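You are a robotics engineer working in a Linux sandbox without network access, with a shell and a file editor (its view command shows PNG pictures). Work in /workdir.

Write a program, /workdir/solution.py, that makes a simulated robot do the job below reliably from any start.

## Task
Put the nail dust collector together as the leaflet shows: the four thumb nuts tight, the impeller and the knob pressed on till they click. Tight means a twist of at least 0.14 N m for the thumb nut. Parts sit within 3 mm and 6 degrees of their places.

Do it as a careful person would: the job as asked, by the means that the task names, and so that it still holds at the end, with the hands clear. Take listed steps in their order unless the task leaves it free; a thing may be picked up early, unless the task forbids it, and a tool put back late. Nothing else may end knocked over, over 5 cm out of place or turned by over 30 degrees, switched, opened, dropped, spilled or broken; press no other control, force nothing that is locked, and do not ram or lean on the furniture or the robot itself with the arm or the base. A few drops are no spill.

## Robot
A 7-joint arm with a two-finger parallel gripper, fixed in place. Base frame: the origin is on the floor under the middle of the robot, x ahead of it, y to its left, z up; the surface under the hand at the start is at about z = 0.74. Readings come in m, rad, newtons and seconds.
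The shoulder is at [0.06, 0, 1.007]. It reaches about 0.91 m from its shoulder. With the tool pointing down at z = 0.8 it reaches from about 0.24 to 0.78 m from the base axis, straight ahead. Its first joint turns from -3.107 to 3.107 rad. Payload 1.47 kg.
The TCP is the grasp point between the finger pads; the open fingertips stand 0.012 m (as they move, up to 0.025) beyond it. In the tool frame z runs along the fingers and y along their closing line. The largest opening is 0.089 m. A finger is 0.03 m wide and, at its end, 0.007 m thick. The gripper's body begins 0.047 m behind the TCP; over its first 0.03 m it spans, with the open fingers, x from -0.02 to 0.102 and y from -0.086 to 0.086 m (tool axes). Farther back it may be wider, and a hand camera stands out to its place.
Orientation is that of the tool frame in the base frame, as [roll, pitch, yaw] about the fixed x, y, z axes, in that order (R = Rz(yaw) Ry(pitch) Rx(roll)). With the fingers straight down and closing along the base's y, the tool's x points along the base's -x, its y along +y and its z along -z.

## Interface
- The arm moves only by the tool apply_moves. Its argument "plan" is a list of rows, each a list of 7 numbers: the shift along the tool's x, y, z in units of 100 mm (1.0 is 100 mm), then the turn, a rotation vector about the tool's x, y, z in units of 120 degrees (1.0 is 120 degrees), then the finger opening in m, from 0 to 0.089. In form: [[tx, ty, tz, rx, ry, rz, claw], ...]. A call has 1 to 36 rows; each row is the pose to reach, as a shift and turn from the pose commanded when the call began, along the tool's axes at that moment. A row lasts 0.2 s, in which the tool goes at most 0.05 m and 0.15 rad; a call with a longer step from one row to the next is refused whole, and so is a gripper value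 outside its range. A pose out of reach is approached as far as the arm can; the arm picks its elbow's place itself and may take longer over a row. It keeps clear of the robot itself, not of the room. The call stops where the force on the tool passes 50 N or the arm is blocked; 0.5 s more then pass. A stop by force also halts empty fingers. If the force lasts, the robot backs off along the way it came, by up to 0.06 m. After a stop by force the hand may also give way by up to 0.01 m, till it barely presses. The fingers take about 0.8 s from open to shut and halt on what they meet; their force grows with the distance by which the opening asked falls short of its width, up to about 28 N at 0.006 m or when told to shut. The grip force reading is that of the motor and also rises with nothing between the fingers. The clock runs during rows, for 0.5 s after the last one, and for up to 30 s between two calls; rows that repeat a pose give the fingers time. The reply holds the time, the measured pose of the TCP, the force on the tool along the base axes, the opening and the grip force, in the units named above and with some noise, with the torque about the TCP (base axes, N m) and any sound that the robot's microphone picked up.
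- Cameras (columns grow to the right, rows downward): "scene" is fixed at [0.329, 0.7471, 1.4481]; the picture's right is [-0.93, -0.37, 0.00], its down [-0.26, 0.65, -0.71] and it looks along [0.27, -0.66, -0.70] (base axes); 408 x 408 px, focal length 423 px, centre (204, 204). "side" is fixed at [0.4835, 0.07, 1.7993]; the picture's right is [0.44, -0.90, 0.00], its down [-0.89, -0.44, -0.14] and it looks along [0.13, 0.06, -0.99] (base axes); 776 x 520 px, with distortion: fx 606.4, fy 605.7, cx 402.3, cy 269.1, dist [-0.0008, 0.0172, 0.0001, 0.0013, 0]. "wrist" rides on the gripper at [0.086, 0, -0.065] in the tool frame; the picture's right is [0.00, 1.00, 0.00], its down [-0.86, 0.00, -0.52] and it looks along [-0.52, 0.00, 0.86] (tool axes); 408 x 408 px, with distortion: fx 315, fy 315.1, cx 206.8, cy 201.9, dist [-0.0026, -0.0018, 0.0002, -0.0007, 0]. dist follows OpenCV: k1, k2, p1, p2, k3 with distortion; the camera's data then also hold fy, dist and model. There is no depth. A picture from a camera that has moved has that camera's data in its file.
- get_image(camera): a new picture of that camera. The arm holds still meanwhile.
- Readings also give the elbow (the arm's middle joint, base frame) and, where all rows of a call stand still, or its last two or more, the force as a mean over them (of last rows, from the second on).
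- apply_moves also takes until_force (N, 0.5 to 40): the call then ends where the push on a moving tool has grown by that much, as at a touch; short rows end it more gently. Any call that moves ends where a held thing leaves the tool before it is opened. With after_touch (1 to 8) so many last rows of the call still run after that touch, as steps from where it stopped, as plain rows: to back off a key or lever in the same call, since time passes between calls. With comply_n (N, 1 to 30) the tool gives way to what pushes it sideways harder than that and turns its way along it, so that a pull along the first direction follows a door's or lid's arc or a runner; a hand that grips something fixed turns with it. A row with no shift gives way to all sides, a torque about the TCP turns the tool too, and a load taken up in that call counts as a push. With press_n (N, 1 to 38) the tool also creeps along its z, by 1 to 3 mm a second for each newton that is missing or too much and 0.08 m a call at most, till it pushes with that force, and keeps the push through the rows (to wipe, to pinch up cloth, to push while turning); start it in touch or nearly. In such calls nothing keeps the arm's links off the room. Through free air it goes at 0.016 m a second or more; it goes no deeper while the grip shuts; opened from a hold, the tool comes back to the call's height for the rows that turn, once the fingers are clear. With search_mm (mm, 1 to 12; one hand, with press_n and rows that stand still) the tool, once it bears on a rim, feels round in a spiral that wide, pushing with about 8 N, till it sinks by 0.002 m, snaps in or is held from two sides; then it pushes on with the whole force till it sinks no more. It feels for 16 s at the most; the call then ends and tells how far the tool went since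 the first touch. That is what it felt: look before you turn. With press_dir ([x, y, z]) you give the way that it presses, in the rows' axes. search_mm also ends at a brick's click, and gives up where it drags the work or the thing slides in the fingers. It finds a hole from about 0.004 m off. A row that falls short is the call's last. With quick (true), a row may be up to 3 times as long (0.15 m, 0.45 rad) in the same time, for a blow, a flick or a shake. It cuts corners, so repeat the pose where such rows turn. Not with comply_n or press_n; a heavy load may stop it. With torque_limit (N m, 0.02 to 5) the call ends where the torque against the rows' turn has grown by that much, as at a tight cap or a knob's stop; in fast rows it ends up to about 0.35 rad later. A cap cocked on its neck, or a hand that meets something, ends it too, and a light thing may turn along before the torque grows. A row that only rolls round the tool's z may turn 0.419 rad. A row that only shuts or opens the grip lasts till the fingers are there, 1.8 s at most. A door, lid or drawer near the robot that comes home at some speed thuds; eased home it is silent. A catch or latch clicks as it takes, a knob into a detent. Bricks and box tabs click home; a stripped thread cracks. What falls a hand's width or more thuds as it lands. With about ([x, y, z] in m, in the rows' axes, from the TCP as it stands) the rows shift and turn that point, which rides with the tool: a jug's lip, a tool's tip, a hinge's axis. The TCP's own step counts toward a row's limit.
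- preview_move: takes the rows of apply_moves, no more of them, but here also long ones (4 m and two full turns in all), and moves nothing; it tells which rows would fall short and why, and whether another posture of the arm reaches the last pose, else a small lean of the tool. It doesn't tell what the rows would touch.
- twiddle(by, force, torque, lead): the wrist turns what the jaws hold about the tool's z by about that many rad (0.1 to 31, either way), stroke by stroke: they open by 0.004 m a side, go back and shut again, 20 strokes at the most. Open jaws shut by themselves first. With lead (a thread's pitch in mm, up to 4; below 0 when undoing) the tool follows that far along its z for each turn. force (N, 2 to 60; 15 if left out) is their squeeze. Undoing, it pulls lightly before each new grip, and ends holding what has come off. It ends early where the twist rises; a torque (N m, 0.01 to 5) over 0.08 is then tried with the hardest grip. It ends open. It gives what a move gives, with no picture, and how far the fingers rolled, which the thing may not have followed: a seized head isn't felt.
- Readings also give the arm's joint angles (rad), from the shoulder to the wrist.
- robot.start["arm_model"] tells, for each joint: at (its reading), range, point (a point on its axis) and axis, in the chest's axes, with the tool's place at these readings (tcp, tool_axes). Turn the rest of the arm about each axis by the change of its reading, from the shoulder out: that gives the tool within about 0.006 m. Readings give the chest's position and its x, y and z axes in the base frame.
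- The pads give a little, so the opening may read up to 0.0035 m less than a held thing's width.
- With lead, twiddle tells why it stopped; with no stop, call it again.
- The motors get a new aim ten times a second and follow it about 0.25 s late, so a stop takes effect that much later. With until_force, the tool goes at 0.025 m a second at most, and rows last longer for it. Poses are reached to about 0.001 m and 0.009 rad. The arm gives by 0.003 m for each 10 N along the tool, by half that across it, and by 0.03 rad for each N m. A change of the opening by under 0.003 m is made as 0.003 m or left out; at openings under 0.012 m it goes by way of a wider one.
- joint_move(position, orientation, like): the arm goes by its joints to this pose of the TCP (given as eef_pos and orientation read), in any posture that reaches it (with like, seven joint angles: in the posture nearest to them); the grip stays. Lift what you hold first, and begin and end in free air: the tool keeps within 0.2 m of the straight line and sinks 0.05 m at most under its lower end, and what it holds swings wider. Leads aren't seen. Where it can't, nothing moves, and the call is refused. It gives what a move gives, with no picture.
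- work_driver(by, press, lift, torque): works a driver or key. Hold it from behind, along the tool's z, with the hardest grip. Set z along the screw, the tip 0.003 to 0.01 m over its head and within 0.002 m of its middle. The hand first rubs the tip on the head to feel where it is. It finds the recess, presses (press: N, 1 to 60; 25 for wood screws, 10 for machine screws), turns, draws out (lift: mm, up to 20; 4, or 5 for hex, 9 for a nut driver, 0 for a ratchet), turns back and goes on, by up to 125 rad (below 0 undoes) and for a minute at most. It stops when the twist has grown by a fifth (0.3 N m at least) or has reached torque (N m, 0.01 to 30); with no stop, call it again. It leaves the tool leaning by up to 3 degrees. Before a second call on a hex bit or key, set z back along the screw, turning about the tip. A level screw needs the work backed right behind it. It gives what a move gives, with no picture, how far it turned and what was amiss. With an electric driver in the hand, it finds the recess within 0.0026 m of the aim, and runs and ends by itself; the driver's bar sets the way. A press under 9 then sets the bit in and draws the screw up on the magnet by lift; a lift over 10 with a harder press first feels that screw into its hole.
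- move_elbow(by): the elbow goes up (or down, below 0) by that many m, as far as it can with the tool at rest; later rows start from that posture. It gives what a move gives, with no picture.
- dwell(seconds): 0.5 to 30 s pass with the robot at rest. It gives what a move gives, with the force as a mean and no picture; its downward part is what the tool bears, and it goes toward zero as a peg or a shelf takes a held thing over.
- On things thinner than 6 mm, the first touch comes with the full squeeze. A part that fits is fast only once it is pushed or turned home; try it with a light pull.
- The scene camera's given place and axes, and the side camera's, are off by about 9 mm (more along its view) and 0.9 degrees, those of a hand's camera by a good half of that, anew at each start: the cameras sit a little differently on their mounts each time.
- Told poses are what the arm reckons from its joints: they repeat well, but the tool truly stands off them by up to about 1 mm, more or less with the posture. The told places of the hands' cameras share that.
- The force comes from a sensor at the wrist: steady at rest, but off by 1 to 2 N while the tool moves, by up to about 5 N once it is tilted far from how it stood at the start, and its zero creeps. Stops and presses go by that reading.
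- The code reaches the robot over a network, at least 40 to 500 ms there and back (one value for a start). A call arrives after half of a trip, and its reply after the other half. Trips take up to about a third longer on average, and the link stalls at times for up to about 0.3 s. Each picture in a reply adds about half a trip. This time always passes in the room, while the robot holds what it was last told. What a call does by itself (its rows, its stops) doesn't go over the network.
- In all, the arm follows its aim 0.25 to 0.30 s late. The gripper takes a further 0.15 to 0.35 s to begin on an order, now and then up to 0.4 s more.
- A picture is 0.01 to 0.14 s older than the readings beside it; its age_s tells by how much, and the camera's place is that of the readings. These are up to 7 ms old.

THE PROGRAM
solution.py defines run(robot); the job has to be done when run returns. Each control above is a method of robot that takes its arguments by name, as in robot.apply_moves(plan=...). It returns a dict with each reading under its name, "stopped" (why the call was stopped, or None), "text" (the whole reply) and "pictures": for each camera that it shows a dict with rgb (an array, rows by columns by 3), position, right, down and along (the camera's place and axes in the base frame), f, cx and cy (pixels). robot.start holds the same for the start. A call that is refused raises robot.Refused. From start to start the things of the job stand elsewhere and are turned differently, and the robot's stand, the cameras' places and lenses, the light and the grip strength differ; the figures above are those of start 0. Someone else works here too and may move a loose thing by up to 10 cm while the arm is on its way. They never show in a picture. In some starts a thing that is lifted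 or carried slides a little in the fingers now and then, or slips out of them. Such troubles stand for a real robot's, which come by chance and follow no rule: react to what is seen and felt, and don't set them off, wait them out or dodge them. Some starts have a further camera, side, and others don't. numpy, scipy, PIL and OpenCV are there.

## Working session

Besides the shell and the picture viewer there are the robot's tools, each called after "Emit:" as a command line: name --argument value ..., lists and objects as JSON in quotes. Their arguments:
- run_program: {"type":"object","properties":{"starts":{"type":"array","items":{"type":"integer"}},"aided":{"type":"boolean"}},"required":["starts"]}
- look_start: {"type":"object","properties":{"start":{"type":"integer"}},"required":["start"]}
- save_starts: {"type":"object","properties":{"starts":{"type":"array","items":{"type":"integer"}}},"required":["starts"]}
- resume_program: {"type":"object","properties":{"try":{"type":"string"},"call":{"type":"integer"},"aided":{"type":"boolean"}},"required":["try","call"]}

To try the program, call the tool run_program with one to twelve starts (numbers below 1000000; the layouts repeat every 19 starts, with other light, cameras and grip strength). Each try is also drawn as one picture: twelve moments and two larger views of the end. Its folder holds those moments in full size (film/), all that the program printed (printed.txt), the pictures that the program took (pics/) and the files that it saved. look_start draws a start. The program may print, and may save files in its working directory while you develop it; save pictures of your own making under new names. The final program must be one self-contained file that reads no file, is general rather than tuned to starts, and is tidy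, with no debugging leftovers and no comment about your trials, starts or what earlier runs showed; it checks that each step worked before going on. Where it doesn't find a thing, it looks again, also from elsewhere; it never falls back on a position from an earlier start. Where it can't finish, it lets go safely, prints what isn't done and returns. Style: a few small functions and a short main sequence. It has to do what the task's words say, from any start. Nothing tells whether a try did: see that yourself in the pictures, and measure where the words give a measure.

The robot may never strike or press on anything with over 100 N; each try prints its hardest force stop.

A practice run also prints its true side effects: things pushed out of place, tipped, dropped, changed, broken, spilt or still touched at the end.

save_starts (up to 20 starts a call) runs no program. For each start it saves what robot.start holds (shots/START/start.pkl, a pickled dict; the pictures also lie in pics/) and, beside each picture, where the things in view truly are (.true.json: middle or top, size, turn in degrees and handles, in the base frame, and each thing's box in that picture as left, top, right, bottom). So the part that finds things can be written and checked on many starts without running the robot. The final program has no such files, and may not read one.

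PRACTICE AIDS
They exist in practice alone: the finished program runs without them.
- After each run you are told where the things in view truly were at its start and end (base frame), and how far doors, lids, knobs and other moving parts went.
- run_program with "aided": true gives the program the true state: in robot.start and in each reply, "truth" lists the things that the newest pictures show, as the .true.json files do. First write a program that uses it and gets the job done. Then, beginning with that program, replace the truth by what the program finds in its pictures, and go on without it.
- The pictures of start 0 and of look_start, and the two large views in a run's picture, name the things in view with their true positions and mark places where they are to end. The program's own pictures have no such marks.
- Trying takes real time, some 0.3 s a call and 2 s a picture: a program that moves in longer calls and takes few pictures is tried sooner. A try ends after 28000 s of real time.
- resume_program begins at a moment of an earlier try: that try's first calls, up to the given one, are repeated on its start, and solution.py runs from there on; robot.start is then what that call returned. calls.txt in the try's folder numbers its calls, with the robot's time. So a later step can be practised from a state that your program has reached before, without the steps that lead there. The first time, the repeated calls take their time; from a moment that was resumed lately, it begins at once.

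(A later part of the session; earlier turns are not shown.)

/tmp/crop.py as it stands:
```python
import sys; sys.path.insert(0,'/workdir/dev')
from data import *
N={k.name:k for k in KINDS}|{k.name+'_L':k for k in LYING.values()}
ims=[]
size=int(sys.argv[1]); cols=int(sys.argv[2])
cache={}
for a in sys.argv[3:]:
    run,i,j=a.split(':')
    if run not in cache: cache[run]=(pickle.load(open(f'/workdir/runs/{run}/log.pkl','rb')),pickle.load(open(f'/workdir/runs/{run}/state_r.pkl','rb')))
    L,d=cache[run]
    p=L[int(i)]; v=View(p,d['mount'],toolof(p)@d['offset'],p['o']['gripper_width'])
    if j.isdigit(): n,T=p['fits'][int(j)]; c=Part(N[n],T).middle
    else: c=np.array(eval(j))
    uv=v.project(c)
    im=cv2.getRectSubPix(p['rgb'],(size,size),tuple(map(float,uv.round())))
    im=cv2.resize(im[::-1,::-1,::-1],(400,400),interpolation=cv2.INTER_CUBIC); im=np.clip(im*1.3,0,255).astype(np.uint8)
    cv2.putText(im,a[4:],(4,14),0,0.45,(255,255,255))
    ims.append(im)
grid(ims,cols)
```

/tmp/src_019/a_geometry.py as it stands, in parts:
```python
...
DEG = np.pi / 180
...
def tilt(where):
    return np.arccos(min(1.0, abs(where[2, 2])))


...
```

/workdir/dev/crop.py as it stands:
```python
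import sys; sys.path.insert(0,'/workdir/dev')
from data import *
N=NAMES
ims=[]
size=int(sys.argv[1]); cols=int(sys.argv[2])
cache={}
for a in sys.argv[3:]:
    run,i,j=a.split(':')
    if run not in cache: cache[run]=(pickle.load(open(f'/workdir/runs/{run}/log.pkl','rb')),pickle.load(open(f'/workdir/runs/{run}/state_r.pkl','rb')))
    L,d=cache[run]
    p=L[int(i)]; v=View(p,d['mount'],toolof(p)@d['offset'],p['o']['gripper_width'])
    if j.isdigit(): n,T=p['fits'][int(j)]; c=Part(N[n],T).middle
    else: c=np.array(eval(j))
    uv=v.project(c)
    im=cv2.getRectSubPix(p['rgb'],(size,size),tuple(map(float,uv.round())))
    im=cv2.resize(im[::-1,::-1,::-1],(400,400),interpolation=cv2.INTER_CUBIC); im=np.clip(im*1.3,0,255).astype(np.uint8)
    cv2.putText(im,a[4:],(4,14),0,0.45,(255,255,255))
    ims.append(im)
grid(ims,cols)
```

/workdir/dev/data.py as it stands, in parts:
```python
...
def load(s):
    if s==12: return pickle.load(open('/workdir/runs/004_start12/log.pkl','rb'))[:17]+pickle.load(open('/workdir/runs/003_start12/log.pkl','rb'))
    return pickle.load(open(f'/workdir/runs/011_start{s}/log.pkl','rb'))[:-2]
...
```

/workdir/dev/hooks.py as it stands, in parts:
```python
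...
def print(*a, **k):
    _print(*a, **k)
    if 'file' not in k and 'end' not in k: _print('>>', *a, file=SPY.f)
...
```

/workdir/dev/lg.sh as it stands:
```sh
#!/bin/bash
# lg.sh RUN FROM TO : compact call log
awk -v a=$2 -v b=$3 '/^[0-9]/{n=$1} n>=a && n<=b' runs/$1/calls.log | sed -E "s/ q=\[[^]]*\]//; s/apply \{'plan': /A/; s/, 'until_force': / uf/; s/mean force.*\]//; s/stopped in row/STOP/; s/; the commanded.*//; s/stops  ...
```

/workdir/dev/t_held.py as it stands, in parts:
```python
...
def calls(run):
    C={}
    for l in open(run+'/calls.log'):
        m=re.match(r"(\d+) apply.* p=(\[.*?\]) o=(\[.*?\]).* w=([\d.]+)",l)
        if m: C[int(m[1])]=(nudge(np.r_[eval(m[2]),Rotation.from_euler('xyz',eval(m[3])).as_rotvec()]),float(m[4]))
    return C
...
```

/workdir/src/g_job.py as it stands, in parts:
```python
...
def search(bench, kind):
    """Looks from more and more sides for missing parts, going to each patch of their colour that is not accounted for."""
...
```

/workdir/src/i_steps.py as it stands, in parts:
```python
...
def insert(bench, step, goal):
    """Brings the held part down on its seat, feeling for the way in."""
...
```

```bash
cd /workdir && grep -n "Setback\|^==\|inspect" runs/020_start3/calls.log | cut -c1-190 | head -70; grep -n "Setback\|^==\|inspect" runs/020_start5/calls.log | cut -c1-190 | head -30
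```

```text
26:   inspect#11 cover at [0.745, 0.524, 0.747] -> cover [0.7433, 0.5237, 0.7974] y180 t3 truth[0.743, 0.523, 0.798] y180.0 t3 22s
27:== r call 25 t=88.0 real=195
52:== 0 call 38 t=151.4 real=301
77:== 1 call 51 t=187.1 real=370
102:== 2 call 64 t=228.8 real=447
127:== 3 call 77 t=264.8 real=521
152:== 4 call 90 t=311.5 real=671
160:>> Setback: the arm was stopped: stopped in row 8: the held thing left the tool; the commanded pose is now the measured one.
173:   inspect#37 thumb nut at [0.759, 0.262, 0.81] -> None 0s
184:   inspect#42 thumb nut at [0.533, 0.244, 0.747] -> thumb nut [0.5317, 0.2437, 0.7527] y0 t0 truth[0.532, 0.243, 0.754] y-95.0 t0 10s
271:>> Setback: a place was out of reach.
284:   inspect#56 thumb nut at [0.757, 0.263, 0.81] -> thumb nut [0.7567, 0.2631, 0.8161] y-89 t0 truth[0.757, 0.262, 0.817] y-166.0 t0 15s
325:>> Setback: the thumb nut does not sit right.
338:   inspect#62 thumb nut at [0.761, 0.259, 0.81] -> thumb nut [0.7607, 0.2591, 0.8106] y-94 t0 truth[0.761, 0.258, 0.811] y177.0 t0 9s
349:== 5 call 241 t=804.6 real=2214
412:== 6 call 290 t=1025.8 real=2919
419:>> Setback: the thumb nut was not gripped.
433:   inspect#74 thumb nut at [0.756, 0.176, 0.81] -> None 0s
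444:   inspect#79 thumb nut at [0.523, 0.178, 0.747] -> thumb nut [0.5214, 0.1789, 0.7531] y0 t0 truth[0.522, 0.178, 0.754] y-94.0 t0 9s
507:== 7 call 367 t=1347.3 real=3799
570:== 8 call 416 t=1567.9 real=4570
602:== 9 call 436 t=1624.1 real=4717
636:== 10 call 457 t=1681.9 real=4869
663:== 11 call 472 t=1730.4 real=4975
671:>> Setback: the arm was stopped: stopped in row 6: the held thing left the tool; the commanded pose is now the measured one.
684:   inspect#108 grille at [0.72, 0.218, 0.844] -> None 4s
695:   inspect#113 grille at [0.563, -0.06, 0.747] -> grille [0.5619, -0.0592, 0.7577] y78 t0 truth[0.562, -0.06, 0.758] y78.0 t0 5s
761:== 12 call 538 t=1922.5 real=5562
888:== 13 call 629 t=2182.6 real=6656
16:== r call 15 t=41.2 real=111
43:== 0 call 30 t=98.4 real=213
68:== 1 call 43 t=131.4 real=277
76:>> Setback: the arm was stopped: stopped in row 30: the held thing left the tool; the commanded pose is now the measured one.
89:   inspect#20 sleeve at [0.76, 0.18, 0.768] -> sleeve_L [0.6999, 0.1747, 0.7761] y-6 t0 truth[0.699, 0.174, 0.776] y84.0 t90 6s
95:>> Setback: something is in the hand's way.
108:   inspect#26 sleeve at [0.76, 0.18, 0.768] -> sleeve_L [0.6995, 0.1745, 0.7756] y-6 t0 truth[0.699, 0.174, 0.776] y84.0 t90 8s
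114:>> Setback: something is in the hand's way.
127:   inspect#32 sleeve at [0.76, 0.18, 0.768] -> sleeve_L [0.6996, 0.1746, 0.7756] y-6 t0 truth[0.699, 0.174, 0.776] y84.0 t90 4s
133:>> Setback: something is in the hand's way.
```

```bash
cd /workdir && dev/lg.sh 020_start3 118 182 150 | grep -v "PIC\|fit#" | awk 'NR<8 || NR>44' | head -40; echo; dev/lg.sh 020_start3 195 241 150 | grep -v "PIC" | awk 'NR<6 || NR>16' | head -40
```

```text
   inspect#42 thumb nut at [0.533,0.244,0.747] -> thumb nut [0.5317,0.2437,0.7527] y0 t0 truth[0.532,0.243,0.754] y-95.0 t0 10s
119 A8 t=409.1 p=[0.5337,0.2909,0.8915] o=[-3.14,-0.309,1.829] F=[0.2,0.3,-0.1] w=0.0887 
121 A1 t=411.8 p=[0.5337,0.2909,0.8915] o=[-3.141,-0.309,1.829] F=[0.2,0.4,-0.1] w=0.0316 
122 A26 uf5 t=418.1 p=[0.5338,0.2914,0.7785] o=[3.141,-0.311,1.831] F=[0.2,0.2,0.0] w=0.0316 
123 A1 t=420.0 p=[0.5336,0.2918,0.7788] o=[-3.142,-0.316,1.831] F=[0.2,0.1,-0.3] w=0.024 
124 A27 t=426.4 p=[0.7624,0.2612,0.892] o=[-3.136,-0.31,0.267] F=[0.0,0.1,-0.3] w=0.0224 
126 A9 uf5 t=430.1 p=[0.7624,0.2619,0.852] o=[-3.141,-0.313,0.263] F=[-0.1,0.0,-0.3] w=0.0224 
171 A6 t=513.0 p=[0.7613,0.2621,0.8702] o=[3.141,-0.307,0.265] F=[0.1,-0.1,0.1] w=0.0316 
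>> Setback: a place was out of reach.
172 A3 t=514.5 p=[0.7611,0.2622,0.8698] o=[3.141,-0.306,0.265] F=[0.1,-0.2,0.0] w=0.0316 
173 A18 t=519.4 p=[0.4513,0.148,1.0297] o=[-3.14,-0.003,0.372] F=[-0.4,-0.2,0.0] w=0.0316 
174 A20 t=525.4 p=[0.6497,-0.0621,1.089] o=[-3.138,-0.431,-0.1] F=[-0.1,-0.5,0.4] w=0.0887 
176 A18 t=530.8 p=[0.6503,0.1985,1.0903] o=[3.14,-0.437,0.325] F=[-0.2,-0.3,0.2] w=0.0887 
178 A15 t=535.8 p=[0.6063,0.4386,1.0847] o=[-3.136,-0.611,0.679] F=[-0.3,-0.3,-0.2] w=0.0887 
180 A17 t=542.2 p=[0.7707,0.2238,0.9286] o=[-3.138,-0.215,0.309] F=[-0.1,0.0,0.2] w=0.0887 
182 A6 t=545.2 p=[0.7435,0.2987,0.928] o=[3.136,-0.21,0.413] F=[0.1,-0.6,0.1] w=0.0887 

195 A18 t=622.7 p=[0.7606,0.2619,0.8365] o=[3.14,-0.435,1.494] F=[0.6,0.2,0.1] w=0.0325 
196 A18,'torque_limit': 0.2 t=627.7 p=[0.7585,0.2591,0.8357] o=[-3.14,-0.438,-0.779] F=[1.7,-0.1,0.2] w=0.0224 
197 A18 t=632.9 p=[0.761,0.2609,0.8363] o=[3.138,-0.435,1.496] F=[-0.4,0.6,-0.1] w=0.0325 
198 A18,'torque_limit': 0.2 t=638.2 p=[0.7588,0.2596,0.836] o=[-3.138,-0.436,-0.777] F=[1.6,2.6,0.3] w=0.0224 
199 A18 t=643.2 p=[0.7609,0.2609,0.836] o=[3.142,-0.435,1.494] F=[0.1,0.4,-0.1] w=0.0316 
211 A18 t=705.1 p=[0.7635,0.2597,0.8354] o=[-3.141,-0.437,1.496] F=[0.3,0.2,-0.3] w=0.0316 
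212 A18,'torque_limit': 0.2 t=710.1 p=[0.7606,0.2572,0.8351] o=[-3.138,-0.435,-0.777] F=[2.4,-0.7,0.0] w=0.0224 
213 A18 t=715.1 p=[0.7631,0.2587,0.8357] o=[3.138,-0.435,1.499] F=[0.1,0.3,0.0] w=0.0316 
214 A18,'torque_limit': 0.2 t=720.5 p=[0.7606,0.2565,0.8353] o=[-3.14,-0.434,-0.777] F=[0.9,-1.4,0.2] w=0.0224 
215 A18 t=725.6 p=[0.763,0.2584,0.8359] o=[-3.138,-0.433,1.492] F=[-0.1,0.4,0.2] w=0.0316 
216 A18,'torque_limit': 0.2 t=731.0 p=[0.7613,0.2564,0.8357] o=[-3.136,-0.434,-0.747] F=[2.4,1.5,0.2] w=0.0224 STOP 18: the torque grew by the amount 
217 A18 t=736.2 p=[0.7631,0.2579,0.8365] o=[3.141,-0.433,1.506] F=[0.1,-0.1,-0.2] w=0.0316 
218 A18,'torque_limit': 0.2 t=738.3 p=[0.7609,0.2587,0.836] o=[-3.135,-0.435,1.499] F=[2.0,0.9,-0.1] w=0.0224 STOP 3: the torque grew by the amount as
219 A1 t=740.0 p=[0.7609,0.2587,0.836] o=[-3.135,-0.435,1.499] F=[0.4,0.0,0.0] w=0.0316 
220 A6 t=742.2 p=[0.7608,0.2582,0.8706] o=[-3.135,-0.435,1.499] F=[0.3,0.7,-0.5] w=0.0316 
   fit#57 base 0.54 d=[-0.8,0.2,-0.2] r=[0.0,0.0,-0.4] at=[0.7158,0.2033,0.781] truth[0.716,0.202,0.782] y-93.0 t0
   fit#57 thumb 0.39 d=[0.1,0.2,-0.6] r=[0.0,0.0,0.0] at=[0.757,0.2629,0.8095] truth[0.761,0.258,0.811] y177.0 t0
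>> Setback: the thumb nut does not sit right.
222 A3 t=744.7 p=[0.7608,0.2583,0.8706] o=[-3.135,-0.435,1.499] F=[0.3,0.5,-0.2] w=0.0316 
223 A23 t=750.5 p=[0.4508,0.151,1.0311] o=[-3.14,0.002,0.361] F=[-0.1,-0.1,0.2] w=0.0316 
224 A21 t=756.5 p=[0.6498,-0.0624,1.0897] o=[-3.14,-0.434,-0.099] F=[-0.1,-0.1,-0.1] w=0.0887 
226 A18 t=761.9 p=[0.6508,0.1982,1.0897] o=[3.134,-0.433,0.323] F=[0.0,0.0,0.0] w=0.0887 
228 A15 t=766.7 p=[0.6054,0.4391,1.0838] o=[3.138,-0.607,0.677] F=[0.2,0.2,-0.4] w=0.0887 
230 A17 t=772.6 p=[0.7757,0.2192,0.9286] o=[-3.141,-0.212,0.302] F=[-0.3,0.1,-0.2] w=0.0887 
232 A6 t=775.8 p=[0.7466,0.2957,0.9286] o=[-3.14,-0.209,0.408] F=[-0.1,-0.1,0.0] w=0.0887 
   inspect#62 thumb nut at [0.761,0.259,0.81] -> thumb nut [0.7607,0.2591,0.8106] y-94 t0 truth[0.761,0.258,0.811] y177.0 t0 9s
234 A17 t=791.2 p=[0.7629,0.2586,0.8912] o=[3.138,-0.436,1.49] F=[0.3,0.8,0.4] w=0.0316 
235 A12 uf5 t=794.6 p=[0.7626,0.2594,0.8361] o=[3.14,-0.436,1.49] F=[0.3,0.6,-0.3] w=0.0316 
236 A18,'torque_limit': 0.2 t=796.6 p=[0.7613,0.2597,0.8358] o=[-3.133,-0.435,1.475] F=[-1.1,0.4,0.4] w=0.0224 STOP 3: the torque grew by the amount a
237 A2 t=798.5 p=[0.7625,0.2587,0.8358] o=[3.14,-0.438,1.498] F=[0.2,0.5,-0.2] w=0.0316 
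238 A18,'torque_limit': 0.2 t=800.7 p=[0.7614,0.2596,0.8357] o=[-3.138,-0.44,1.469] F=[0.4,0.4,-0.4] w=0.0224 STOP 3: the torque grew by the amount as
239 A1 t=802.3 p=[0.7614,0.2596,0.8357] o=[-3.14,-0.438,1.473] F=[0.3,0.5,-0.3] w=0.0316 
240 A6 t=804.6 p=[0.7612,0.2592,0.8709] o=[-3.141,-0.438,1.473] F=[0.1,0.7,-0.2] w=0.0316 
   fit#63 base 0.82 d=[-0.6,0.6,-0.0] r=[0.0,0.0,-0.2] at=[0.7158,0.203,0.7812] truth[0.716,0.202,0.782] y-94.0 t0
   fit#63 thumb 0.83 d=[-0.3,0.5,0.6] r=[0.0,0.0,0.0] at=[0.7605,0.26,0.8108] truth[0.761,0.258,0.811] y174.0 t0
== 5 call 241 t=804.6 real=2214
```

```bash
cd /workdir && dev/lg.sh 020_start3 290 298 170 | head -20; echo; dev/lg.sh 020_start5 43 48 170; dev/lg.sh 020_start5 58 66 170 | head -20
```

```text
290 PIC 68
   fit#68 base 0.85 d=[0.7,-0.2,0.2] r=[0.0,0.0,0.1] at=[0.716,0.2023,0.7816] truth[0.716,0.201,0.782] y-94.0 t0
   fit#68 thumb 0.97 d=[0.2,0.9,0.4] r=[0.0,0.0,0.0] at=[0.6736,0.1826,0.8109] truth[0.674,0.181,0.811] y2.0 t0
== 6 call 290 t=1025.8 real=2919
291 A35 t=1035.0 p=[0.5312,0.24,0.8914] o=[-3.14,-0.173,-1.045] F=[-0.1,0.4,-0.2] w=0.0887 
292 PIC 69
   fit#69 thumb 0.89 d=[0.1,0.1,0.1] r=[0.0,0.0,0.0] at=[0.532,0.2433,0.753] truth[0.532,0.242,0.754] y-95.0 t0
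293 A1 t=1037.9 p=[0.5311,0.24,0.8915] o=[-3.14,-0.173,-1.045] F=[-0.2,0.3,-0.3] w=0.0316 
294 A26 uf5 t=1044.0 p=[0.5309,0.2407,0.7764] o=[-3.14,-0.173,-1.045] F=[-0.4,0.4,-0.3] w=0.0316 
295 A1 t=1045.8 p=[0.5308,0.2407,0.7763] o=[-3.14,-0.173,-1.045] F=[-0.4,0.4,-0.3] w=0.0 
>> Setback: the thumb nut was not gripped.
296 A3 t=1047.5 p=[0.5308,0.2407,0.7763] o=[-3.14,-0.173,-1.045] F=[-0.4,0.4,-0.3] w=0.0 
297 A36 t=1055.8 p=[0.4571,0.1543,1.0216] o=[-3.142,-0.007,0.279] F=[-0.3,0.7,-0.3] w=0.0 
298 A3 t=1057.4 p=[0.4516,0.1489,1.0307] o=[-3.141,0.0,0.366] F=[-0.3,0.7,-0.5] w=0.0 

43 PIC 14
   fit#14 base 0.85 d=[0.4,-0.1,0.0] r=[0.0,0.0,0.3] at=[0.7188,0.2024,0.7819] truth[0.718,0.202,0.782] y-90.0 t0
   fit#14 sleev 0.88 d=[0.3,0.6,0.3] r=[0.0,0.0,0.0] at=[0.6781,0.1797,0.7744] truth[0.677,0.179,0.774] y-90.0 t0
== 1 call 43 t=131.4 real=277
44 A26 t=138.3 p=[0.5896,0.1537,0.8926] o=[3.14,-0.173,1.834] F=[0.0,0.0,0.4] w=0.0889 
45 PIC 15
   fit#15 sleev 0.92 d=[-0.2,-0.3,0.0] r=[0.0,0.0,0.0] at=[0.5886,0.1525,0.7538] truth[0.588,0.152,0.754] y-90.0 t0
46 A1 t=140.6 p=[0.5896,0.1538,0.8923] o=[3.142,-0.173,1.834] F=[0.0,0.1,0.3] w=0.0248 
47 A27 uf5 t=146.8 p=[0.5891,0.1529,0.7765] o=[3.142,-0.173,1.834] F=[-0.1,-0.1,0.5] w=0.0248 
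48 A1 t=148.4 p=[0.589,0.1529,0.7764] o=[3.142,-0.173,1.834] F=[0.0,-0.1,0.6] w=0.015 
58 A22 t=182.1 p=[0.7672,0.142,0.8925] o=[-3.138,-0.211,-0.677] F=[0.1,0.2,0.5] w=0.0889 
59 PIC 19
60 A23 t=187.9 p=[0.7497,0.2151,0.8916] o=[3.14,-0.209,1.182] F=[-0.2,0.1,0.3] w=0.0889 
61 PIC 20
   inspect#20 sleeve at [0.76,0.18,0.768] -> sleeve_L [0.6999,0.1747,0.7761] y-6 t0 truth[0.699,0.174,0.776] y84.0 t90 6s
62 A19 t=199.5 p=[0.6993,0.1737,0.8931] o=[-3.14,-0.002,-0.11] F=[0.1,0.2,0.4] w=0.0889 
63 PIC 21
   fit#21 sleev 0.85 d=[0.2,-0.2,0.0] r=[0.0,0.0,0.2] at=[0.7001,0.1745,0.7761] truth[0.699,0.174,0.776] y84.0 t90
64 A1 t=201.7 p=[0.6993,0.1739,0.8931] o=[-3.14,-0.002,-0.11] F=[0.0,0.1,0.3] w=0.0248 
65 A24 uf5 t=207.6 p=[0.6991,0.1735,0.799] o=[3.141,0.0,-0.101] F=[-0.3,0.0,1.0] w=0.0248 STOP 24
>> Setback: something is in the hand's way.
66 A3 t=209.0 p=[0.6992,0.1735,0.799] o=[3.141,0.0,-0.101] F=[0.0,-0.1,0.5] w=0.0248 
```

```bash
cd /workdir && rm -f v/a.png; python dev/crop.py 170 3 020_start5:19:0.6999,0.1747,0.7761 020_start5:20:0.6999,0.1747,0.7761 020_start5:21:0.6999,0.1747,0.7761; grep "STOP\|stopped" runs/020_start5/calls.log | cut -c1-260 | head -5; dev/lg.sh 020_start3 126 171 130 | grep -v PIC | awk 'NR<16 || NR>50'
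```

```text
26 apply {'plan': 35, 'until_force': 3} t=92.8 p=[0.7607, 0.2622, 0.8029] o=[-3.138, -0.314, 0.785] F=[0.3, 0.0, 0.1] T=[-0.01, 0.04, 0.01] w=0.0168 q=[0.3, 0.983, 0.042, 1.122, 0.157, 0.763, -0.565] stopped in row 28: the force on the tool changed by as much 
27 apply {'plan': 6, 'until_force': 5} t=95.0 p=[0.7604, 0.2626, 0.7977] o=[3.138, -0.311, 0.789] F=[-0.2, 0.0, 0.8] T=[-0.05, 0.03, 0.01] w=0.0168 q=[0.307, 0.991, 0.038, 1.124, 0.15, 0.752, -0.56] stopped in row 6: the force on the tool changed by as much as
40 apply {'plan': 36, 'until_force': 3} t=128.0 p=[0.677, 0.1787, 0.7945] o=[-3.135, 0.002, 0.262] F=[0.2, 0.1, 0.9] T=[-0.03, 0.02, 0.02] w=0.0168 q=[0.372, 0.785, -0.126, 1.41, 0.117, 0.955, -0.047] stopped in row 34: the force on the tool changed by as much
49 apply {'plan': 30} t=155.1 p=[0.7611, 0.1789, 0.8925] o=[-3.141, -0.174, 0.007] F=[0.1, 0.2, 0.5] T=[-0.02, 0.02, 0.0] w=0.0 q=[0.382, 0.88, -0.222, 1.018, 0.143, 1.091, 0.194] stopped in row 30: the held thing left the tool; the commanded pose is now the m
>> Setback: the arm was stopped: stopped in row 30: the held thing left the tool; the commanded pose is now the measured one.
126 A9 uf5 t=430.1 p=[0.7624,0.2619,0.852] o=[-3.141,-0.313,0.263] F=[-0.1,0.0,-0.3] w=0.0224 
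   fit#45 thumb 0.72 d=[-0.4,-0.1,-0.0] r=[0.0,0.0,0.0] at=[0.7587,0.2628,0.8306] truth[0.757,0.261,0.828] y-167.0 t0
   fit#45 thumb 0.76 d=[-0.5,-0.1,-0.2] r=[0.0,0.0,0.0] at=[0.7586,0.2627,0.8305] truth[0.757,0.261,0.828] y-167.0 t0
   fit#45 thumb 0.76 d=[-0.5,-0.1,-0.2] r=[0.0,0.0,0.0] at=[0.7586,0.2627,0.8305] truth[0.757,0.261,0.828] y-167.0 t0
   fit#45 base 0.82 d=[0.2,0.3,0.1] r=[0.0,0.0,-0.1] at=[0.7178,0.2035,0.7813] truth[0.718,0.202,0.782] y-90.0 t0
128 A20 uf3 t=433.6 p=[0.7636,0.2625,0.8456] o=[-3.14,-0.313,0.263] F=[1.4,0.3,0.6] w=0.0224 STOP 8
   fit#46 thumb 1.00 d=[-0.0,-0.2,-0.3] r=[0.0,0.0,0.0] at=[0.7599,0.2632,0.8239] truth[0.758,0.261,0.821] y-167.0 t0
   fit#46 thumb 0.98 d=[-0.4,-0.2,-1.0] r=[0.0,0.0,0.0] at=[0.7596,0.2631,0.8232] truth[0.758,0.261,0.821] y-167.0 t0
   fit#46 thumb 0.98 d=[-0.4,-0.2,-1.0] r=[0.0,0.0,0.0] at=[0.7596,0.2631,0.8232] truth[0.758,0.261,0.821] y-167.0 t0
   fit#46 base 0.87 d=[0.1,0.0,0.0] r=[0.0,0.0,0.1] at=[0.7179,0.2035,0.7813] truth[0.718,0.202,0.782] y-90.0 t0
130 A2 t=436.1 p=[0.7625,0.262,0.8531] o=[-3.14,-0.313,0.263] F=[0.0,0.1,-0.2] w=0.0224 
131 A2 uf5 t=437.5 p=[0.7625,0.2621,0.8529] o=[-3.14,-0.312,0.255] F=[0.0,0.1,-0.5] w=0.0224 
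   fit#47 thumb 0.74 d=[-0.2,0.1,-0.2] r=[0.0,0.0,0.0] at=[0.7586,0.2629,0.831] truth[0.757,0.261,0.828] y-168.0 t0
   fit#47 thumb 0.81 d=[-0.4,0.0,-0.8] r=[0.0,0.0,0.0] at=[0.7584,0.2628,0.8305] truth[0.757,0.261,0.828] y-168.0 t0
   fit#47 thumb 0.81 d=[-0.4,0.0,-0.8] r=[0.0,0.0,0.0] at=[0.7584,0.2628,0.8305] truth[0.757,0.261,0.828] y-168.0 t0
161 A19 uf3 t=494.2 p=[0.7639,0.2608,0.8466] o=[3.14,-0.314,0.255] F=[-0.5,-0.3,0.8] w=0.0224 STOP 5
162 A18 uf3 t=496.3 p=[0.7647,0.262,0.8468] o=[3.14,-0.314,0.264] F=[-0.6,-0.4,0.6] w=0.0224 STOP 5
   fit#50 thumb 0.94 d=[0.3,-0.3,-0.3] r=[-0.0,0.0,0.0] at=[0.7611,0.2624,0.8242] truth[0.759,0.261,0.822] y-166.0 t1
   fit#50 thumb 0.93 d=[-0.1,-0.3,-1.1] r=[-0.0,0.0,0.0] at=[0.7607,0.2623,0.8235] truth[0.759,0.261,0.822] y-166.0 t1
   fit#50 thumb 0.93 d=[-0.1,-0.3,-1.1] r=[-0.0,0.0,0.0] at=[0.7607,0.2623,0.8235] truth[0.759,0.261,0.822] y-166.0 t1
   fit#50 base 0.84 d=[-0.6,-0.3,0.0] r=[0.0,0.0,0.4] at=[0.7172,0.2033,0.7814] truth[0.717,0.202,0.782] y-90.0 t0
164 A2 t=498.7 p=[0.7649,0.2616,0.8544] o=[3.14,-0.314,0.264] F=[0.1,-0.3,-0.2] w=0.0224 
165 A3 uf5 t=500.4 p=[0.762,0.2627,0.854] o=[3.14,-0.306,0.264] F=[-0.1,-0.4,-0.5] w=0.0224 
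   fit#51 thumb 0.77 d=[-0.3,-0.1,-0.1] r=[0.0,0.0,0.0] at=[0.7579,0.2629,0.8314] truth[0.756,0.261,0.83] y-166.0 t1
   fit#51 thumb 0.79 d=[-0.4,-0.1,-0.2] r=[0.0,0.0,0.0] at=[0.7579,0.2628,0.8313] truth[0.756,0.261,0.83] y-166.0 t1
   fit#51 thumb 0.79 d=[-0.4,-0.1,-0.2] r=[0.0,0.0,0.0] at=[0.7579,0.2628,0.8313] truth[0.756,0.261,0.83] y-166.0 t1
   fit#51 base 0.79 d=[-0.3,-0.0,0.1] r=[0.0,0.0,-0.0] at=[0.7169,0.2033,0.7815] truth[0.717,0.202,0.782] y-90.0 t0
167 A21 uf3 t=504.5 p=[0.7622,0.2631,0.8414] o=[3.14,-0.306,0.264] F=[0.5,0.4,-1.5] w=0.0224 STOP 11
168 A5 uf5 t=506.7 p=[0.7619,0.2631,0.8415] o=[-3.141,-0.316,0.272] F=[0.3,0.5,0.5] w=0.0224 STOP 5
169 A5 uf8 t=508.6 p=[0.762,0.263,0.8414] o=[-3.141,-0.314,0.265] F=[-1.6,0.4,6.4] w=0.0224 
170 A1 t=510.7 p=[0.7619,0.2629,0.8412] o=[-3.141,-0.314,0.265] F=[0.1,-0.2,0.1] w=0.0316 
171 A6 t=513.0 p=[0.7613,0.2621,0.8702] o=[3.141,-0.307,0.265] F=[0.1,-0.1,0.1] w=0.0316 
>> Setback: a place was out of reach.
```

View /workdir/v/a.png

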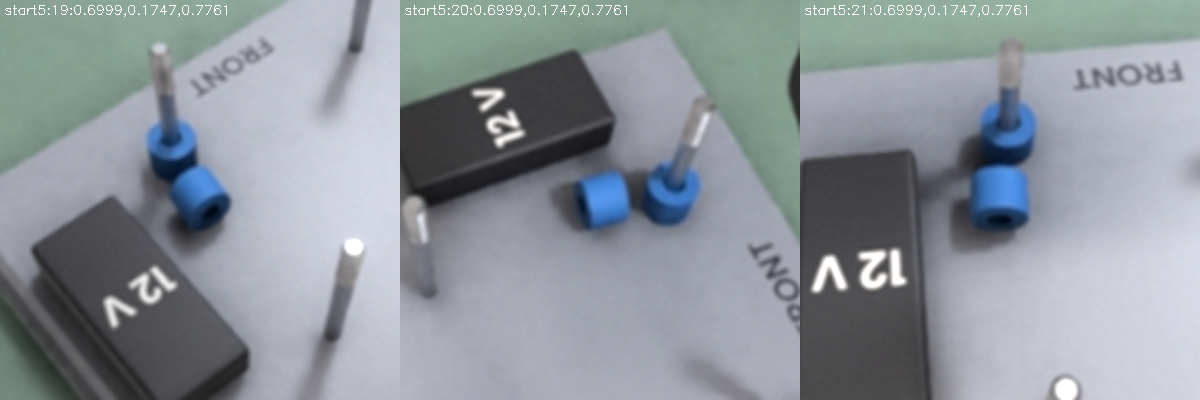

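```bash
cd /workdir && python - <<'E'
import glob,re
for f in sorted(glob.glob('runs/01[789]*/calls.log')+glob.glob('runs/020*/calls.log')):
    L=[l for l in open(f) if re.match(r'\d+ (apply|joint)',l)]
    picks=0; out=[]; tg=None; pw=.089
    for l in L:
        t=float(re.search(r' t=([\d.]+)',l)[1]); w=float(re.search(r' w=([\d.]+)',l)[1])
        if "{'plan': 1}" in l and w<pw-.004 and w>.003 and pw<.07: picks+=1; tg=t; wg=w
        if 'left the tool' in l and 'stopped in' in l and 'DEV' not in l:
            m=re.search(r"'plan': (\d+).*stopped in row (\d+)",l); out.append(f"w{wg*1000:.0f} {t-tg:.1f}s row{m[2]}/{m[1]}")
        pw=w
    print(f[5:16],picks,out)
E
dev/lg.sh 020_start3 500 629 120 | grep -v "PIC" | awk '/fit#/{if(p!=$1 $2)print; p=$1 $2; next} /uf3/{n++; if(n%6==1)print; next} {print}' | head -90
```

```text
017_start0/ 5 []
017_start10 5 ['w15 2.4s row10/18']
017_start12 6 []
017_start14 5 []
017_start2/ 6 []
017_start3/ 4 []
017_start5/ 6 ['w14 1.5s row5/19']
017_start9/ 6 []
018_start10 12 ['w14 4.2s row18/18']
018_start12 11 []
018_start2/ 16 []
018_start3/ 11 []
018_start5/ 11 ['w32 1.7s row5/24']
018_start9/ 17 []
019_start0/ 9 ['w15 5.2s row23/27', 'w24 1.8s row6/15']
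019_start1/ 9 []
019_start10 18 ['w15 3.4s row13/13', 'w51 1.5s row5/30', 'w51 1.6s row6/29', 'w6 1.3s row5/25', 'w24 2.7s row11/16']
019_start12 14 []
019_start14 15 []
019_start2/ 15 []
019_start3/ 15 ['w15 4.6s row18/25']
019_start4/ 11 []
019_start6/ 11 []
019_start7/ 15 []
019_start9/ 15 []
020_start0/ 14 []
020_start1/ 29 []
020_start10 14 []
020_start12 14 []
020_start18 7 []
020_start2/ 15 []
020_start3/ 17 ['w24 2.6s row8/24', 'w6 2.0s row6/27']
020_start4/ 28 []
020_start5/ 3 ['w15 6.7s row30/30']
020_start7/ 30 []
   inspect#113 grille at [0.563,-0.06,0.747] -> grille [0.5619,-0.0592,0.7577] y78 t0 truth[0.562,-0.06,0.758] y78.0 t0 
501 A16 t=1834.9 p=[0.5618,-0.0611,0.9026] o=[-3.14,-0.001,-0.208] F=[-1.5,0.9,-0.4] w=0.0887 
   fit#114 grill 1.00 d=[-0.3,-0.1,-0.3] r=[-0.1,-0.0,0.1] at=[0.5617,-0.0593,0.7574] truth[0.562,-0.06,0.758] y78.0 t0
503 A1 t=1837.9 p=[0.5617,-0.061,0.903] o=[-3.14,-0.003,-0.206] F=[-0.9,1.0,-0.4] w=0.0148 
504 A28 uf5 t=1844.6 p=[0.5619,-0.0606,0.78] o=[-3.14,-0.003,-0.206] F=[-1.2,0.8,-0.4] w=0.0148 
505 A1 t=1846.4 p=[0.5619,-0.0606,0.7802] o=[-3.14,-0.003,-0.206] F=[-1.5,0.8,-0.4] w=0.006 
506 A27 t=1852.9 p=[0.7203,0.2171,0.9049] o=[-3.123,0.001,-0.056] F=[-1.3,0.8,-1.6] w=0.006 
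   fit#115 grill 0.87 d=[-0.0,-0.5,-0.2] r=[-0.3,0.4,0.1] at=[0.7198,0.2187,0.8821] truth[0.72,0.217,0.883] y87.0 t1
   fit#115 cover 0.84 d=[-0.3,0.3,-0.3] r=[0.0,0.0,-0.4] at=[0.7186,0.2014,0.8101] truth[0.719,0.2,0.811] y-93.0 t0
508 A4 uf5 t=1855.6 p=[0.7201,0.2161,0.8932] o=[-3.112,-0.004,-0.064] F=[-1.4,0.8,-1.7] w=0.006 
   fit#116 grill 0.92 d=[-0.0,0.4,0.8] r=[0.2,-0.1,-0.1] at=[0.7197,0.2183,0.8712] truth[0.72,0.217,0.872] y86.0 t2
   fit#116 cover 0.74 d=[0.1,-0.9,0.1] r=[-0.0,-0.0,0.3] at=[0.7186,0.2005,0.8103] truth[0.719,0.2,0.811] y-93.0 t0
510 A22 uf3 t=1859.9 p=[0.7201,0.216,0.881] o=[-3.123,0.002,-0.056] F=[-1.2,2.3,-1.8] w=0.006 STOP 11
   fit#117 grill 0.81 d=[0.2,-0.1,-0.5] r=[-0.2,0.1,0.1] at=[0.7197,0.2179,0.8585] truth[0.72,0.216,0.859] y87.0 t1
   fit#117 cover 0.83 d=[0.3,-0.5,0.6] r=[0.0,0.0,-0.1] at=[0.7189,0.2,0.8108] truth[0.719,0.199,0.811] y-93.0 t0
512 A4 t=1862.7 p=[0.7197,0.2151,0.8949] o=[-3.123,0.002,-0.056] F=[-1.5,1.1,-1.4] w=0.006 
513 A2 uf5 t=1864.4 p=[0.7203,0.214,0.8947] o=[-3.112,-0.004,-0.056] F=[-1.3,0.9,-1.6] w=0.006 
   fit#118 grill 0.91 d=[-0.1,0.2,0.3] r=[0.2,-0.2,-0.1] at=[0.7199,0.2163,0.8726] truth[0.72,0.215,0.873] y87.0 t2
   fit#118 cover 0.76 d=[-0.2,-0.0,0.2] r=[-0.0,-0.0,0.0] at=[0.7186,0.2,0.8111] truth[0.719,0.199,0.811] y-93.0 t0
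520 A20 uf3 t=1881.8 p=[0.7199,0.2144,0.885] o=[-3.122,-0.002,-0.058] F=[-1.1,1.1,-0.2] w=0.006 STOP 7
   fit#119 grill 0.88 d=[0.4,-0.4,-0.2] r=[-0.7,-0.1,-0.2] at=[0.7202,0.2157,0.8631] truth[0.72,0.214,0.863] y87.0 t0
   fit#119 cover 0.80 d=[0.3,-0.4,0.1] r=[-0.0,0.0,-0.0] at=[0.7189,0.1996,0.8111] truth[0.719,0.199,0.811] y-93.0 t0
523 A3 t=1886.8 p=[0.72,0.2136,0.8947] o=[-3.113,0.001,-0.058] F=[-0.9,1.2,-1.5] w=0.006 
524 A2 uf5 t=1888.2 p=[0.7199,0.2144,0.8949] o=[-3.105,0.005,-0.058] F=[-1.0,0.9,-1.4] w=0.006 
   fit#120 grill 0.90 d=[-0.2,0.4,-0.7] r=[0.0,-0.1,0.2] at=[0.7195,0.2169,0.872] truth[0.72,0.215,0.873] y87.0 t1
   fit#120 cover 0.75 d=[-0.2,-0.0,0.1] r=[-0.0,-0.0,0.1] at=[0.7187,0.1996,0.8112] truth[0.719,0.199,0.811] y-93.0 t0
530 A20 uf3 t=1903.2 p=[0.7188,0.2131,0.8855] o=[-3.115,0.004,-0.059] F=[-1.2,1.0,0.3] w=0.006 STOP 8
536 A1 t=1920.2 p=[0.7202,0.2158,0.8769] o=[-3.114,0.002,-0.059] F=[-1.1,0.7,-0.3] w=0.0148 
537 A6 t=1922.5 p=[0.7206,0.216,0.9114] o=[-3.115,0.003,-0.059] F=[-0.9,0.7,-0.7] w=0.0148 
   fit#121 cover 0.70 d=[0.1,0.1,0.1] r=[0.0,0.0,-0.0] at=[0.7189,0.1997,0.8113] truth[0.719,0.199,0.811] y-93.0 t0
   fit#121 grill 0.95 d=[-0.3,-0.3,-0.9] r=[-0.6,0.1,-0.0] at=[0.7196,0.2179,0.8531] truth[0.72,0.217,0.854] y87.0 t0
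== 12 call 538 t=1922.5 real=5562
539 A20 t=1929.4 p=[0.7503,0.0655,0.9043] o=[-3.141,0.005,-1.567] F=[-0.9,0.8,-0.4] w=0.0887 
   fit#122 knob 0.95 d=[-0.1,0.8,0.0] r=[0.0,0.0,0.0] at=[0.7515,0.067,0.755] truth[0.752,0.066,0.756] y-144.0 t0
541 A1 t=1932.1 p=[0.7503,0.0657,0.9045] o=[-3.141,0.005,-1.567] F=[-0.9,0.8,-0.4] w=0.0325 
542 A30 uf5 t=1939.3 p=[0.7495,0.0657,0.7748] o=[-3.141,0.005,-1.567] F=[-0.9,0.9,-0.2] w=0.0325 
543 A1 t=1941.3 p=[0.7497,0.0657,0.7749] o=[-3.141,0.005,-1.567] F=[-1.0,0.7,-0.2] w=0.024 
544 A30 t=1948.3 p=[0.6871,0.1298,0.9051] o=[-3.126,0.003,0.201] F=[-1.0,0.7,-0.6] w=0.024 
   fit#123 knob 0.92 d=[0.7,-0.2,-0.2] r=[0.0,0.0,-0.0] at=[0.6862,0.1314,0.8851] truth[0.688,0.13,0.887] y-41.0 t1
   fit#123 cover 0.82 d=[1.0,1.3,0.3] r=[0.0,0.0,-0.0] at=[0.7199,0.201,0.8116] truth[0.719,0.199,0.811] y-93.0 t0
546 A2 uf5 t=1950.6 p=[0.6868,0.1296,0.9002] o=[-3.126,0.005,0.201] F=[-0.8,0.8,-0.7] w=0.024 
   fit#124 knob 0.97 d=[0.2,0.0,0.3] r=[0.0,0.0,-0.0] at=[0.6861,0.1312,0.8805] truth[0.687,0.13,0.882] y-41.0 t1
   fit#124 cover 0.91 d=[0.6,0.2,0.3] r=[-0.0,-0.0,0.0] at=[0.7204,0.2011,0.8119] truth[0.719,0.199,0.811] y-93.0 t0
548 A23 uf3 t=1955.0 p=[0.6871,0.1301,0.8893] o=[-3.117,0.005,0.201] F=[-1.3,0.8,-0.5] w=0.024 STOP 12
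   fit#125 knob 0.89 d=[0.5,0.0,-0.0] r=[0.0,0.0,-0.0] at=[0.6868,0.132,0.8696] truth[0.688,0.131,0.871] y-40.0 t2
   fit#125 cover 0.91 d=[0.6,0.0,0.3] r=[-0.0,0.0,0.0] at=[0.721,0.2012,0.8122] truth[0.719,0.199,0.811] y-93.0 t0
550 A3 t=1957.6 p=[0.6869,0.1302,0.9011] o=[-3.117,0.003,0.201] F=[-0.8,0.4,-0.7] w=0.024 
551 A2 uf5 t=1959.0 p=[0.6867,0.1301,0.9005] o=[-3.124,-0.005,0.2] F=[-1.1,0.6,-0.7] w=0.024 
   fit#126 knob 0.97 d=[0.4,-0.1,0.0] r=[0.0,0.0,0.0] at=[0.687,0.1319,0.8808] truth[0.688,0.131,0.882] y-40.0 t1
   fit#126 cover 0.94 d=[-0.1,-0.3,0.0] r=[0.0,-0.0,0.1] at=[0.7209,0.2009,0.8122] truth[0.719,0.199,0.811] y-93.0 t0
558 A22 uf3 t=1981.0 p=[0.6865,0.1296,0.8886] o=[-3.117,-0.005,0.201] F=[-1.4,0.5,-0.1] w=0.024 STOP 12
   fit#127 knob 0.84 d=[-0.0,-0.1,0.4] r=[0.0,0.0,0.0] at=[0.6876,0.1309,0.8703] truth[0.688,0.13,0.871] y-39.0 t2
   fit#127 cover 0.89 d=[0.2,0.0,0.2] r=[-0.0,-0.0,-0.0] at=[0.7212,0.201,0.8124] truth[0.719,0.199,0.811] y-93.0 t0
561 A3 t=1987.0 p=[0.6873,0.1291,0.8999] o=[-3.126,0.002,0.21] F=[-0.9,0.4,-0.7] w=0.024 
562 A2 uf5 t=1988.5 p=[0.687,0.13,0.9004] o=[-3.117,0.002,0.201] F=[-1.1,0.4,-0.8] w=0.024 
   fit#128 knob 0.84 d=[0.1,0.1,0.1] r=[0.0,0.0,-0.0] at=[0.6872,0.1319,0.8812] truth[0.687,0.131,0.882] y-40.0 t2
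   fit#128 cover 0.94 d=[-0.1,0.1,0.1] r=[-0.0,-0.0,0.0] at=[0.7211,0.2011,0.8124] truth[0.719,0.199,0.811] y-93.0 t0
568 A21 uf3 t=2006.2 p=[0.686,0.1304,0.888] o=[-3.126,0.002,0.209] F=[-1.1,0.3,-0.4] w=0.024 STOP 13
574 A22 uf3 t=2025.8 p=[0.687,0.1316,0.8886] o=[-3.114,0.005,0.202] F=[-1.4,0.2,-0.3] w=0.024 STOP 12
578 A7 uf5 t=2038.0 p=[0.6851,0.13,0.8874] o=[-3.122,0.002,0.203] F=[-1.4,0.7,-0.1] w=0.024 STOP 4
579 A7 uf8 t=2040.1 p=[0.685,0.1302,0.8871] o=[-3.122,0.002,0.203] F=[-1.3,0.8,-0.3] w=0.0236 STOP 5
582 A22 uf3 t=2050.8 p=[0.6872,0.1281,0.8894] o=[-3.122,0.002,0.202] F=[-1.2,0.6,0.2] w=0.0236 STOP 12
   fit#129 knob 0.84 d=[-0.1,-0.3,0.5] r=[0.0,0.0,0.0] at=[0.689,0.1309,0.8705] truth[0.689,0.13,0.871] y-38.0 t3
   fit#129 cover 0.90 d=[0.2,-0.2,-0.0] r=[-0.0,-0.0,0.0] at=[0.7213,0.2009,0.8124] truth[0.719,0.199,0.811] y-93.0 t0
586 A3 t=2059.9 p=[0.6882,0.1291,0.9] o=[-3.122,0.002,0.202] F=[-1.2,0.3,-0.7] w=0.0236 
587 A2 uf5 t=2061.3 p=[0.6872,0.1299,0.8996] o=[-3.122,0.002,0.202] F=[-1.0,0.1,-0.5] w=0.0236 
   fit#130 knob 0.84 d=[0.2,0.1,-0.0] r=[0.0,0.0,0.0] at=[0.6875,0.1316,0.8809] truth[0.688,0.13,0.881] y-38.0 t3
   fit#130 cover 0.95 d=[-0.1,0.1,-0.0] r=[0.0,0.0,0.0] at=[0.7212,0.201,0.8124] truth[0.719,0.199,0.811] y-93.0 t0
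592 A21 uf3 t=2075.4 p=[0.6864,0.1307,0.8879] o=[-3.123,0.0,0.201] F=[-1.4,0.3,-0.4] w=0.0236 STOP 11
598 A21 uf3 t=2094.7 p=[0.6876,0.1321,0.8887] o=[-3.122,0.002,0.211] F=[-1.6,0.3,0.2] w=0.0236 STOP 10
603 A7 uf5 t=2111.2 p=[0.6856,0.1303,0.887] o=[-3.122,0.0,0.211] F=[-1.5,0.8,0.1] w=0.0236 STOP 4
604 A7 uf8 t=2113.2 p=[0.6855,0.1303,0.8869] o=[-3.123,0.0,0.203] F=[-1.7,0.7,0.1] w=0.0236 STOP 5
606 A21 uf3 t=2120.1 p=[0.6862,0.129,0.888] o=[-3.123,0.0,0.203] F=[-1.1,0.8,0.5] w=0.0236 STOP 11
612 A22 uf3 t=2139.3 p=[0.6889,0.1318,0.889] o=[-3.123,0.002,0.203] F=[-1.5,0.5,0.5] w=0.0236 STOP 11
618 A7 uf5 t=2158.0 p=[0.6853,0.1312,0.8863] o=[-3.123,0.0,0.203] F=[-1.6,0.0,-0.2] w=0.0236 STOP 4
619 A7 uf8 t=2160.5 p=[0.6849,0.1321,0.8811] o=[-3.115,-0.002,0.211] F=[-4.0,-0.5,5.3] w=0.0236 
620 A1 t=2162.6 p=[0.6848,0.1321,0.8812] o=[-3.115,0.0,0.211] F=[-1.4,0.6,-0.2] w=0.0328 
621 A6 t=2164.8 p=[0.6844,0.1323,0.9119] o=[-3.115,0.0,0.211] F=[-1.6,0.9,-0.4] w=0.0328 
   fit#131 cover 0.78 d=[-0.5,1.2,-0.1] r=[0.0,0.0,-0.2] at=[0.7207,0.2022,0.8123] truth[0.719,0.201,0.811] y-93.0 t0
   fit#131 knob 0.84 d=[0.3,-1.4,0.3] r=[0.0,0.0,0.0] at=[0.6848,0.1339,0.8626] truth[0.685,0.133,0.863] y-36.0 t0
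623 A1 t=2167.4 p=[0.6844,0.1322,0.9122] o=[-3.115,0.0,0.211] F=[-1.8,0.8,-0.3] w=0.0 
624 A3 t=2169.0 p=[0.6876,0.1321,0.9059] o=[-3.138,0.003,0.209] F=[-1.7,0.6,0.0] w=0.0 
625 A1 uf5 t=2170.3 p=[0.6878,0.1318,0.902] o=[-3.138,0.005,0.209] F=[-1.6,0.5,-0.2] w=0.0 
626 A12 uf3 t=2172.9 p=[0.6876,0.1315,0.8959] o=[3.136,0.003,0.209] F=[-1.7,0.2,0.3] w=0.0 STOP 8
627 A10,'press_n': 12,'press_dir': [0.003,-0.006,1.0],'comply_n': 2 t=2176.0 p=[0.6888,0.132,0.8956] o=[3.136,0.002,0.20
628 A10,'press_n': 25,'press_dir': [0.002,-0.006,1.0],'comply_n': 2 t=2179.0 p=[0.6885,0.1317,0.8944] o=[-3.138,-0.001,0
629 A12 t=2182.6 p=[0.6844,0.1309,0.9181] o=[-3.142,0.027,0.21] F=[-1.5,0.4,-0.1] w=0.0 
== 13 call 629 t=2182.6 real=6656
```

```bash
cd /workdir && python - <<'E'
import sys; sys.path.insert(0,'dev')
from data import *
for s in (0,2,3,10,12):
    d=pickle.load(open(f'runs/020_start{s}/state_13.pkl','rb'))
    print(s,[(n[:3],round(tilt(T)/DEG,1),round((T[2,3]-d['board'][0,2])*1000,1)) for n,T in d['built'] if n[:2] not in('sl','th')])
E
dev/lg.sh 020_start3 128 170 130 | grep "uf3" | sed -E 's/.*p=(\[[^]]*\]).*/\1/' | tr '\n' ' '; echo; for s in 0 2 3 10 12 18; do awk '/until_force.: 3/{n++} /^== /{printf "%s:%d ", $2, n; n=0}' runs/020_start$s/calls.log; echo; done
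```

```text
0 [('bas', np.float64(0.0), np.float64(-0.9)), ('fan', np.float64(0.2), np.float64(30.8)), ('imp', np.float64(0.4), np.float64(41.5)), ('cov', np.float64(0.6), np.float64(11.6)), ('fil', np.float64(1.5), np.float64(76.4)), ('gri', np.float64(0.2), np.float64(95.9)), ('kno', np.float64(0.7), np.float64(106.6))]
2 [('bas', np.float64(0.0), np.float64(0.4)), ('fan', np.float64(0.1), np.float64(32.2)), ('imp', np.float64(0.1), np.float64(42.4)), ('cov', np.float64(0.8), np.float64(11.8)), ('fil', np.float64(0.4), np.float64(75.7)), ('gri', np.float64(0.4), np.float64(95.9)), ('kno', np.float64(0.8), np.float64(108.1))]
3 [('bas', np.float64(0.0), np.float64(1.9)), ('fan', np.float64(0.1), np.float64(33.5)), ('imp', np.float64(0.2), np.float64(43.8)), ('cov', np.float64(1.2), np.float64(13.6)), ('fil', np.float64(0.1), np.float64(78.2)), ('gri', np.float64(0.2), np.float64(96.6)), ('kno', np.float64(1.6), np.float64(106.7))]
10 [('bas', np.float64(0.0), np.float64(-0.1)), ('fan', np.float64(0.3), np.float64(31.6)), ('imp', np.float64(0.4), np.float64(41.9)), ('cov', np.float64(0.7), np.float64(11.8)), ('fil', np.float64(0.2), np.float64(76.1)), ('gri', np.float64(0.1), np.float64(96.0)), ('kno', np.float64(0.6), np.float64(107.1))]
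12 [('bas', np.float64(0.0), np.float64(-1.9)), ('fan', np.float64(0.1), np.float64(29.8)), ('imp', np.float64(0.1), np.float64(40.1)), ('cov', np.float64(0.2), np.float64(11.4)), ('fil', np.float64(0.1), np.float64(75.7)), ('gri', np.float64(0.2), np.float64(95.2)), ('kno', np.float64(0.4), np.float64(106.5))]
[0.7636,0.2625,0.8456] [0.7632,0.2618,0.8462] [0.7636,0.262,0.8455] [0.7634,0.2623,0.8454] [0.7625,0.2626,0.8465] [0.7612,0.2622,0.8468] [0.7634,0.2618,0.8461] [0.7634,0.2613,0.8465] [0.7633,0.2627,0.8458] [0.7635,0.2627,0.8415] [0.7637,0.2627,0.8413] [0.7637,0.2627,0.8413] [0.7639,0.2625,0.8422] [0.7632,0.2623,0.8441] [0.7632,0.2622,0.8447] [0.7636,0.2625,0.8413] [0.7636,0.2625,0.8413] [0.764,0.2624,0.8424] [0.7631,0.2629,0.8419] [0.7616,0.2651,0.8467] [0.7625,0.2627,0.8425] [0.7622,0.2625,0.8456] [0.7621,0.2622,0.8453] [0.7621,0.2612,0.8461] [0.7626,0.2583,0.8467] [0.7639,0.2608,0.8466] [0.7647,0.262,0.8468] [0.7622,0.2631,0.8414] 
r:0 0:1 1:1 2:1 3:1 4:1 5:1 6:1 7:1 8:1 9:2 10:1 11:1 12:1 13:7 
r:0 0:1 1:1 2:4 3:1 4:1 5:1 6:1 7:1 8:1 9:2 10:1 11:1 12:1 13:2 
r:0 0:1 1:1 2:1 3:1 4:1 5:28 6:1 7:1 8:1 9:2 10:1 11:1 12:18 13:55 
r:0 0:1 1:1 2:1 3:1 4:1 5:1 6:1 7:1 8:1 9:2 10:1 11:1 12:5 13:3 
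r:0 0:1 1:1 2:1 3:1 4:1 5:1 6:1 7:1 8:1 9:2 10:1 11:1 12:1 13:6 
r:0 0:1 1:1 2:1 3:1 4:1 
```

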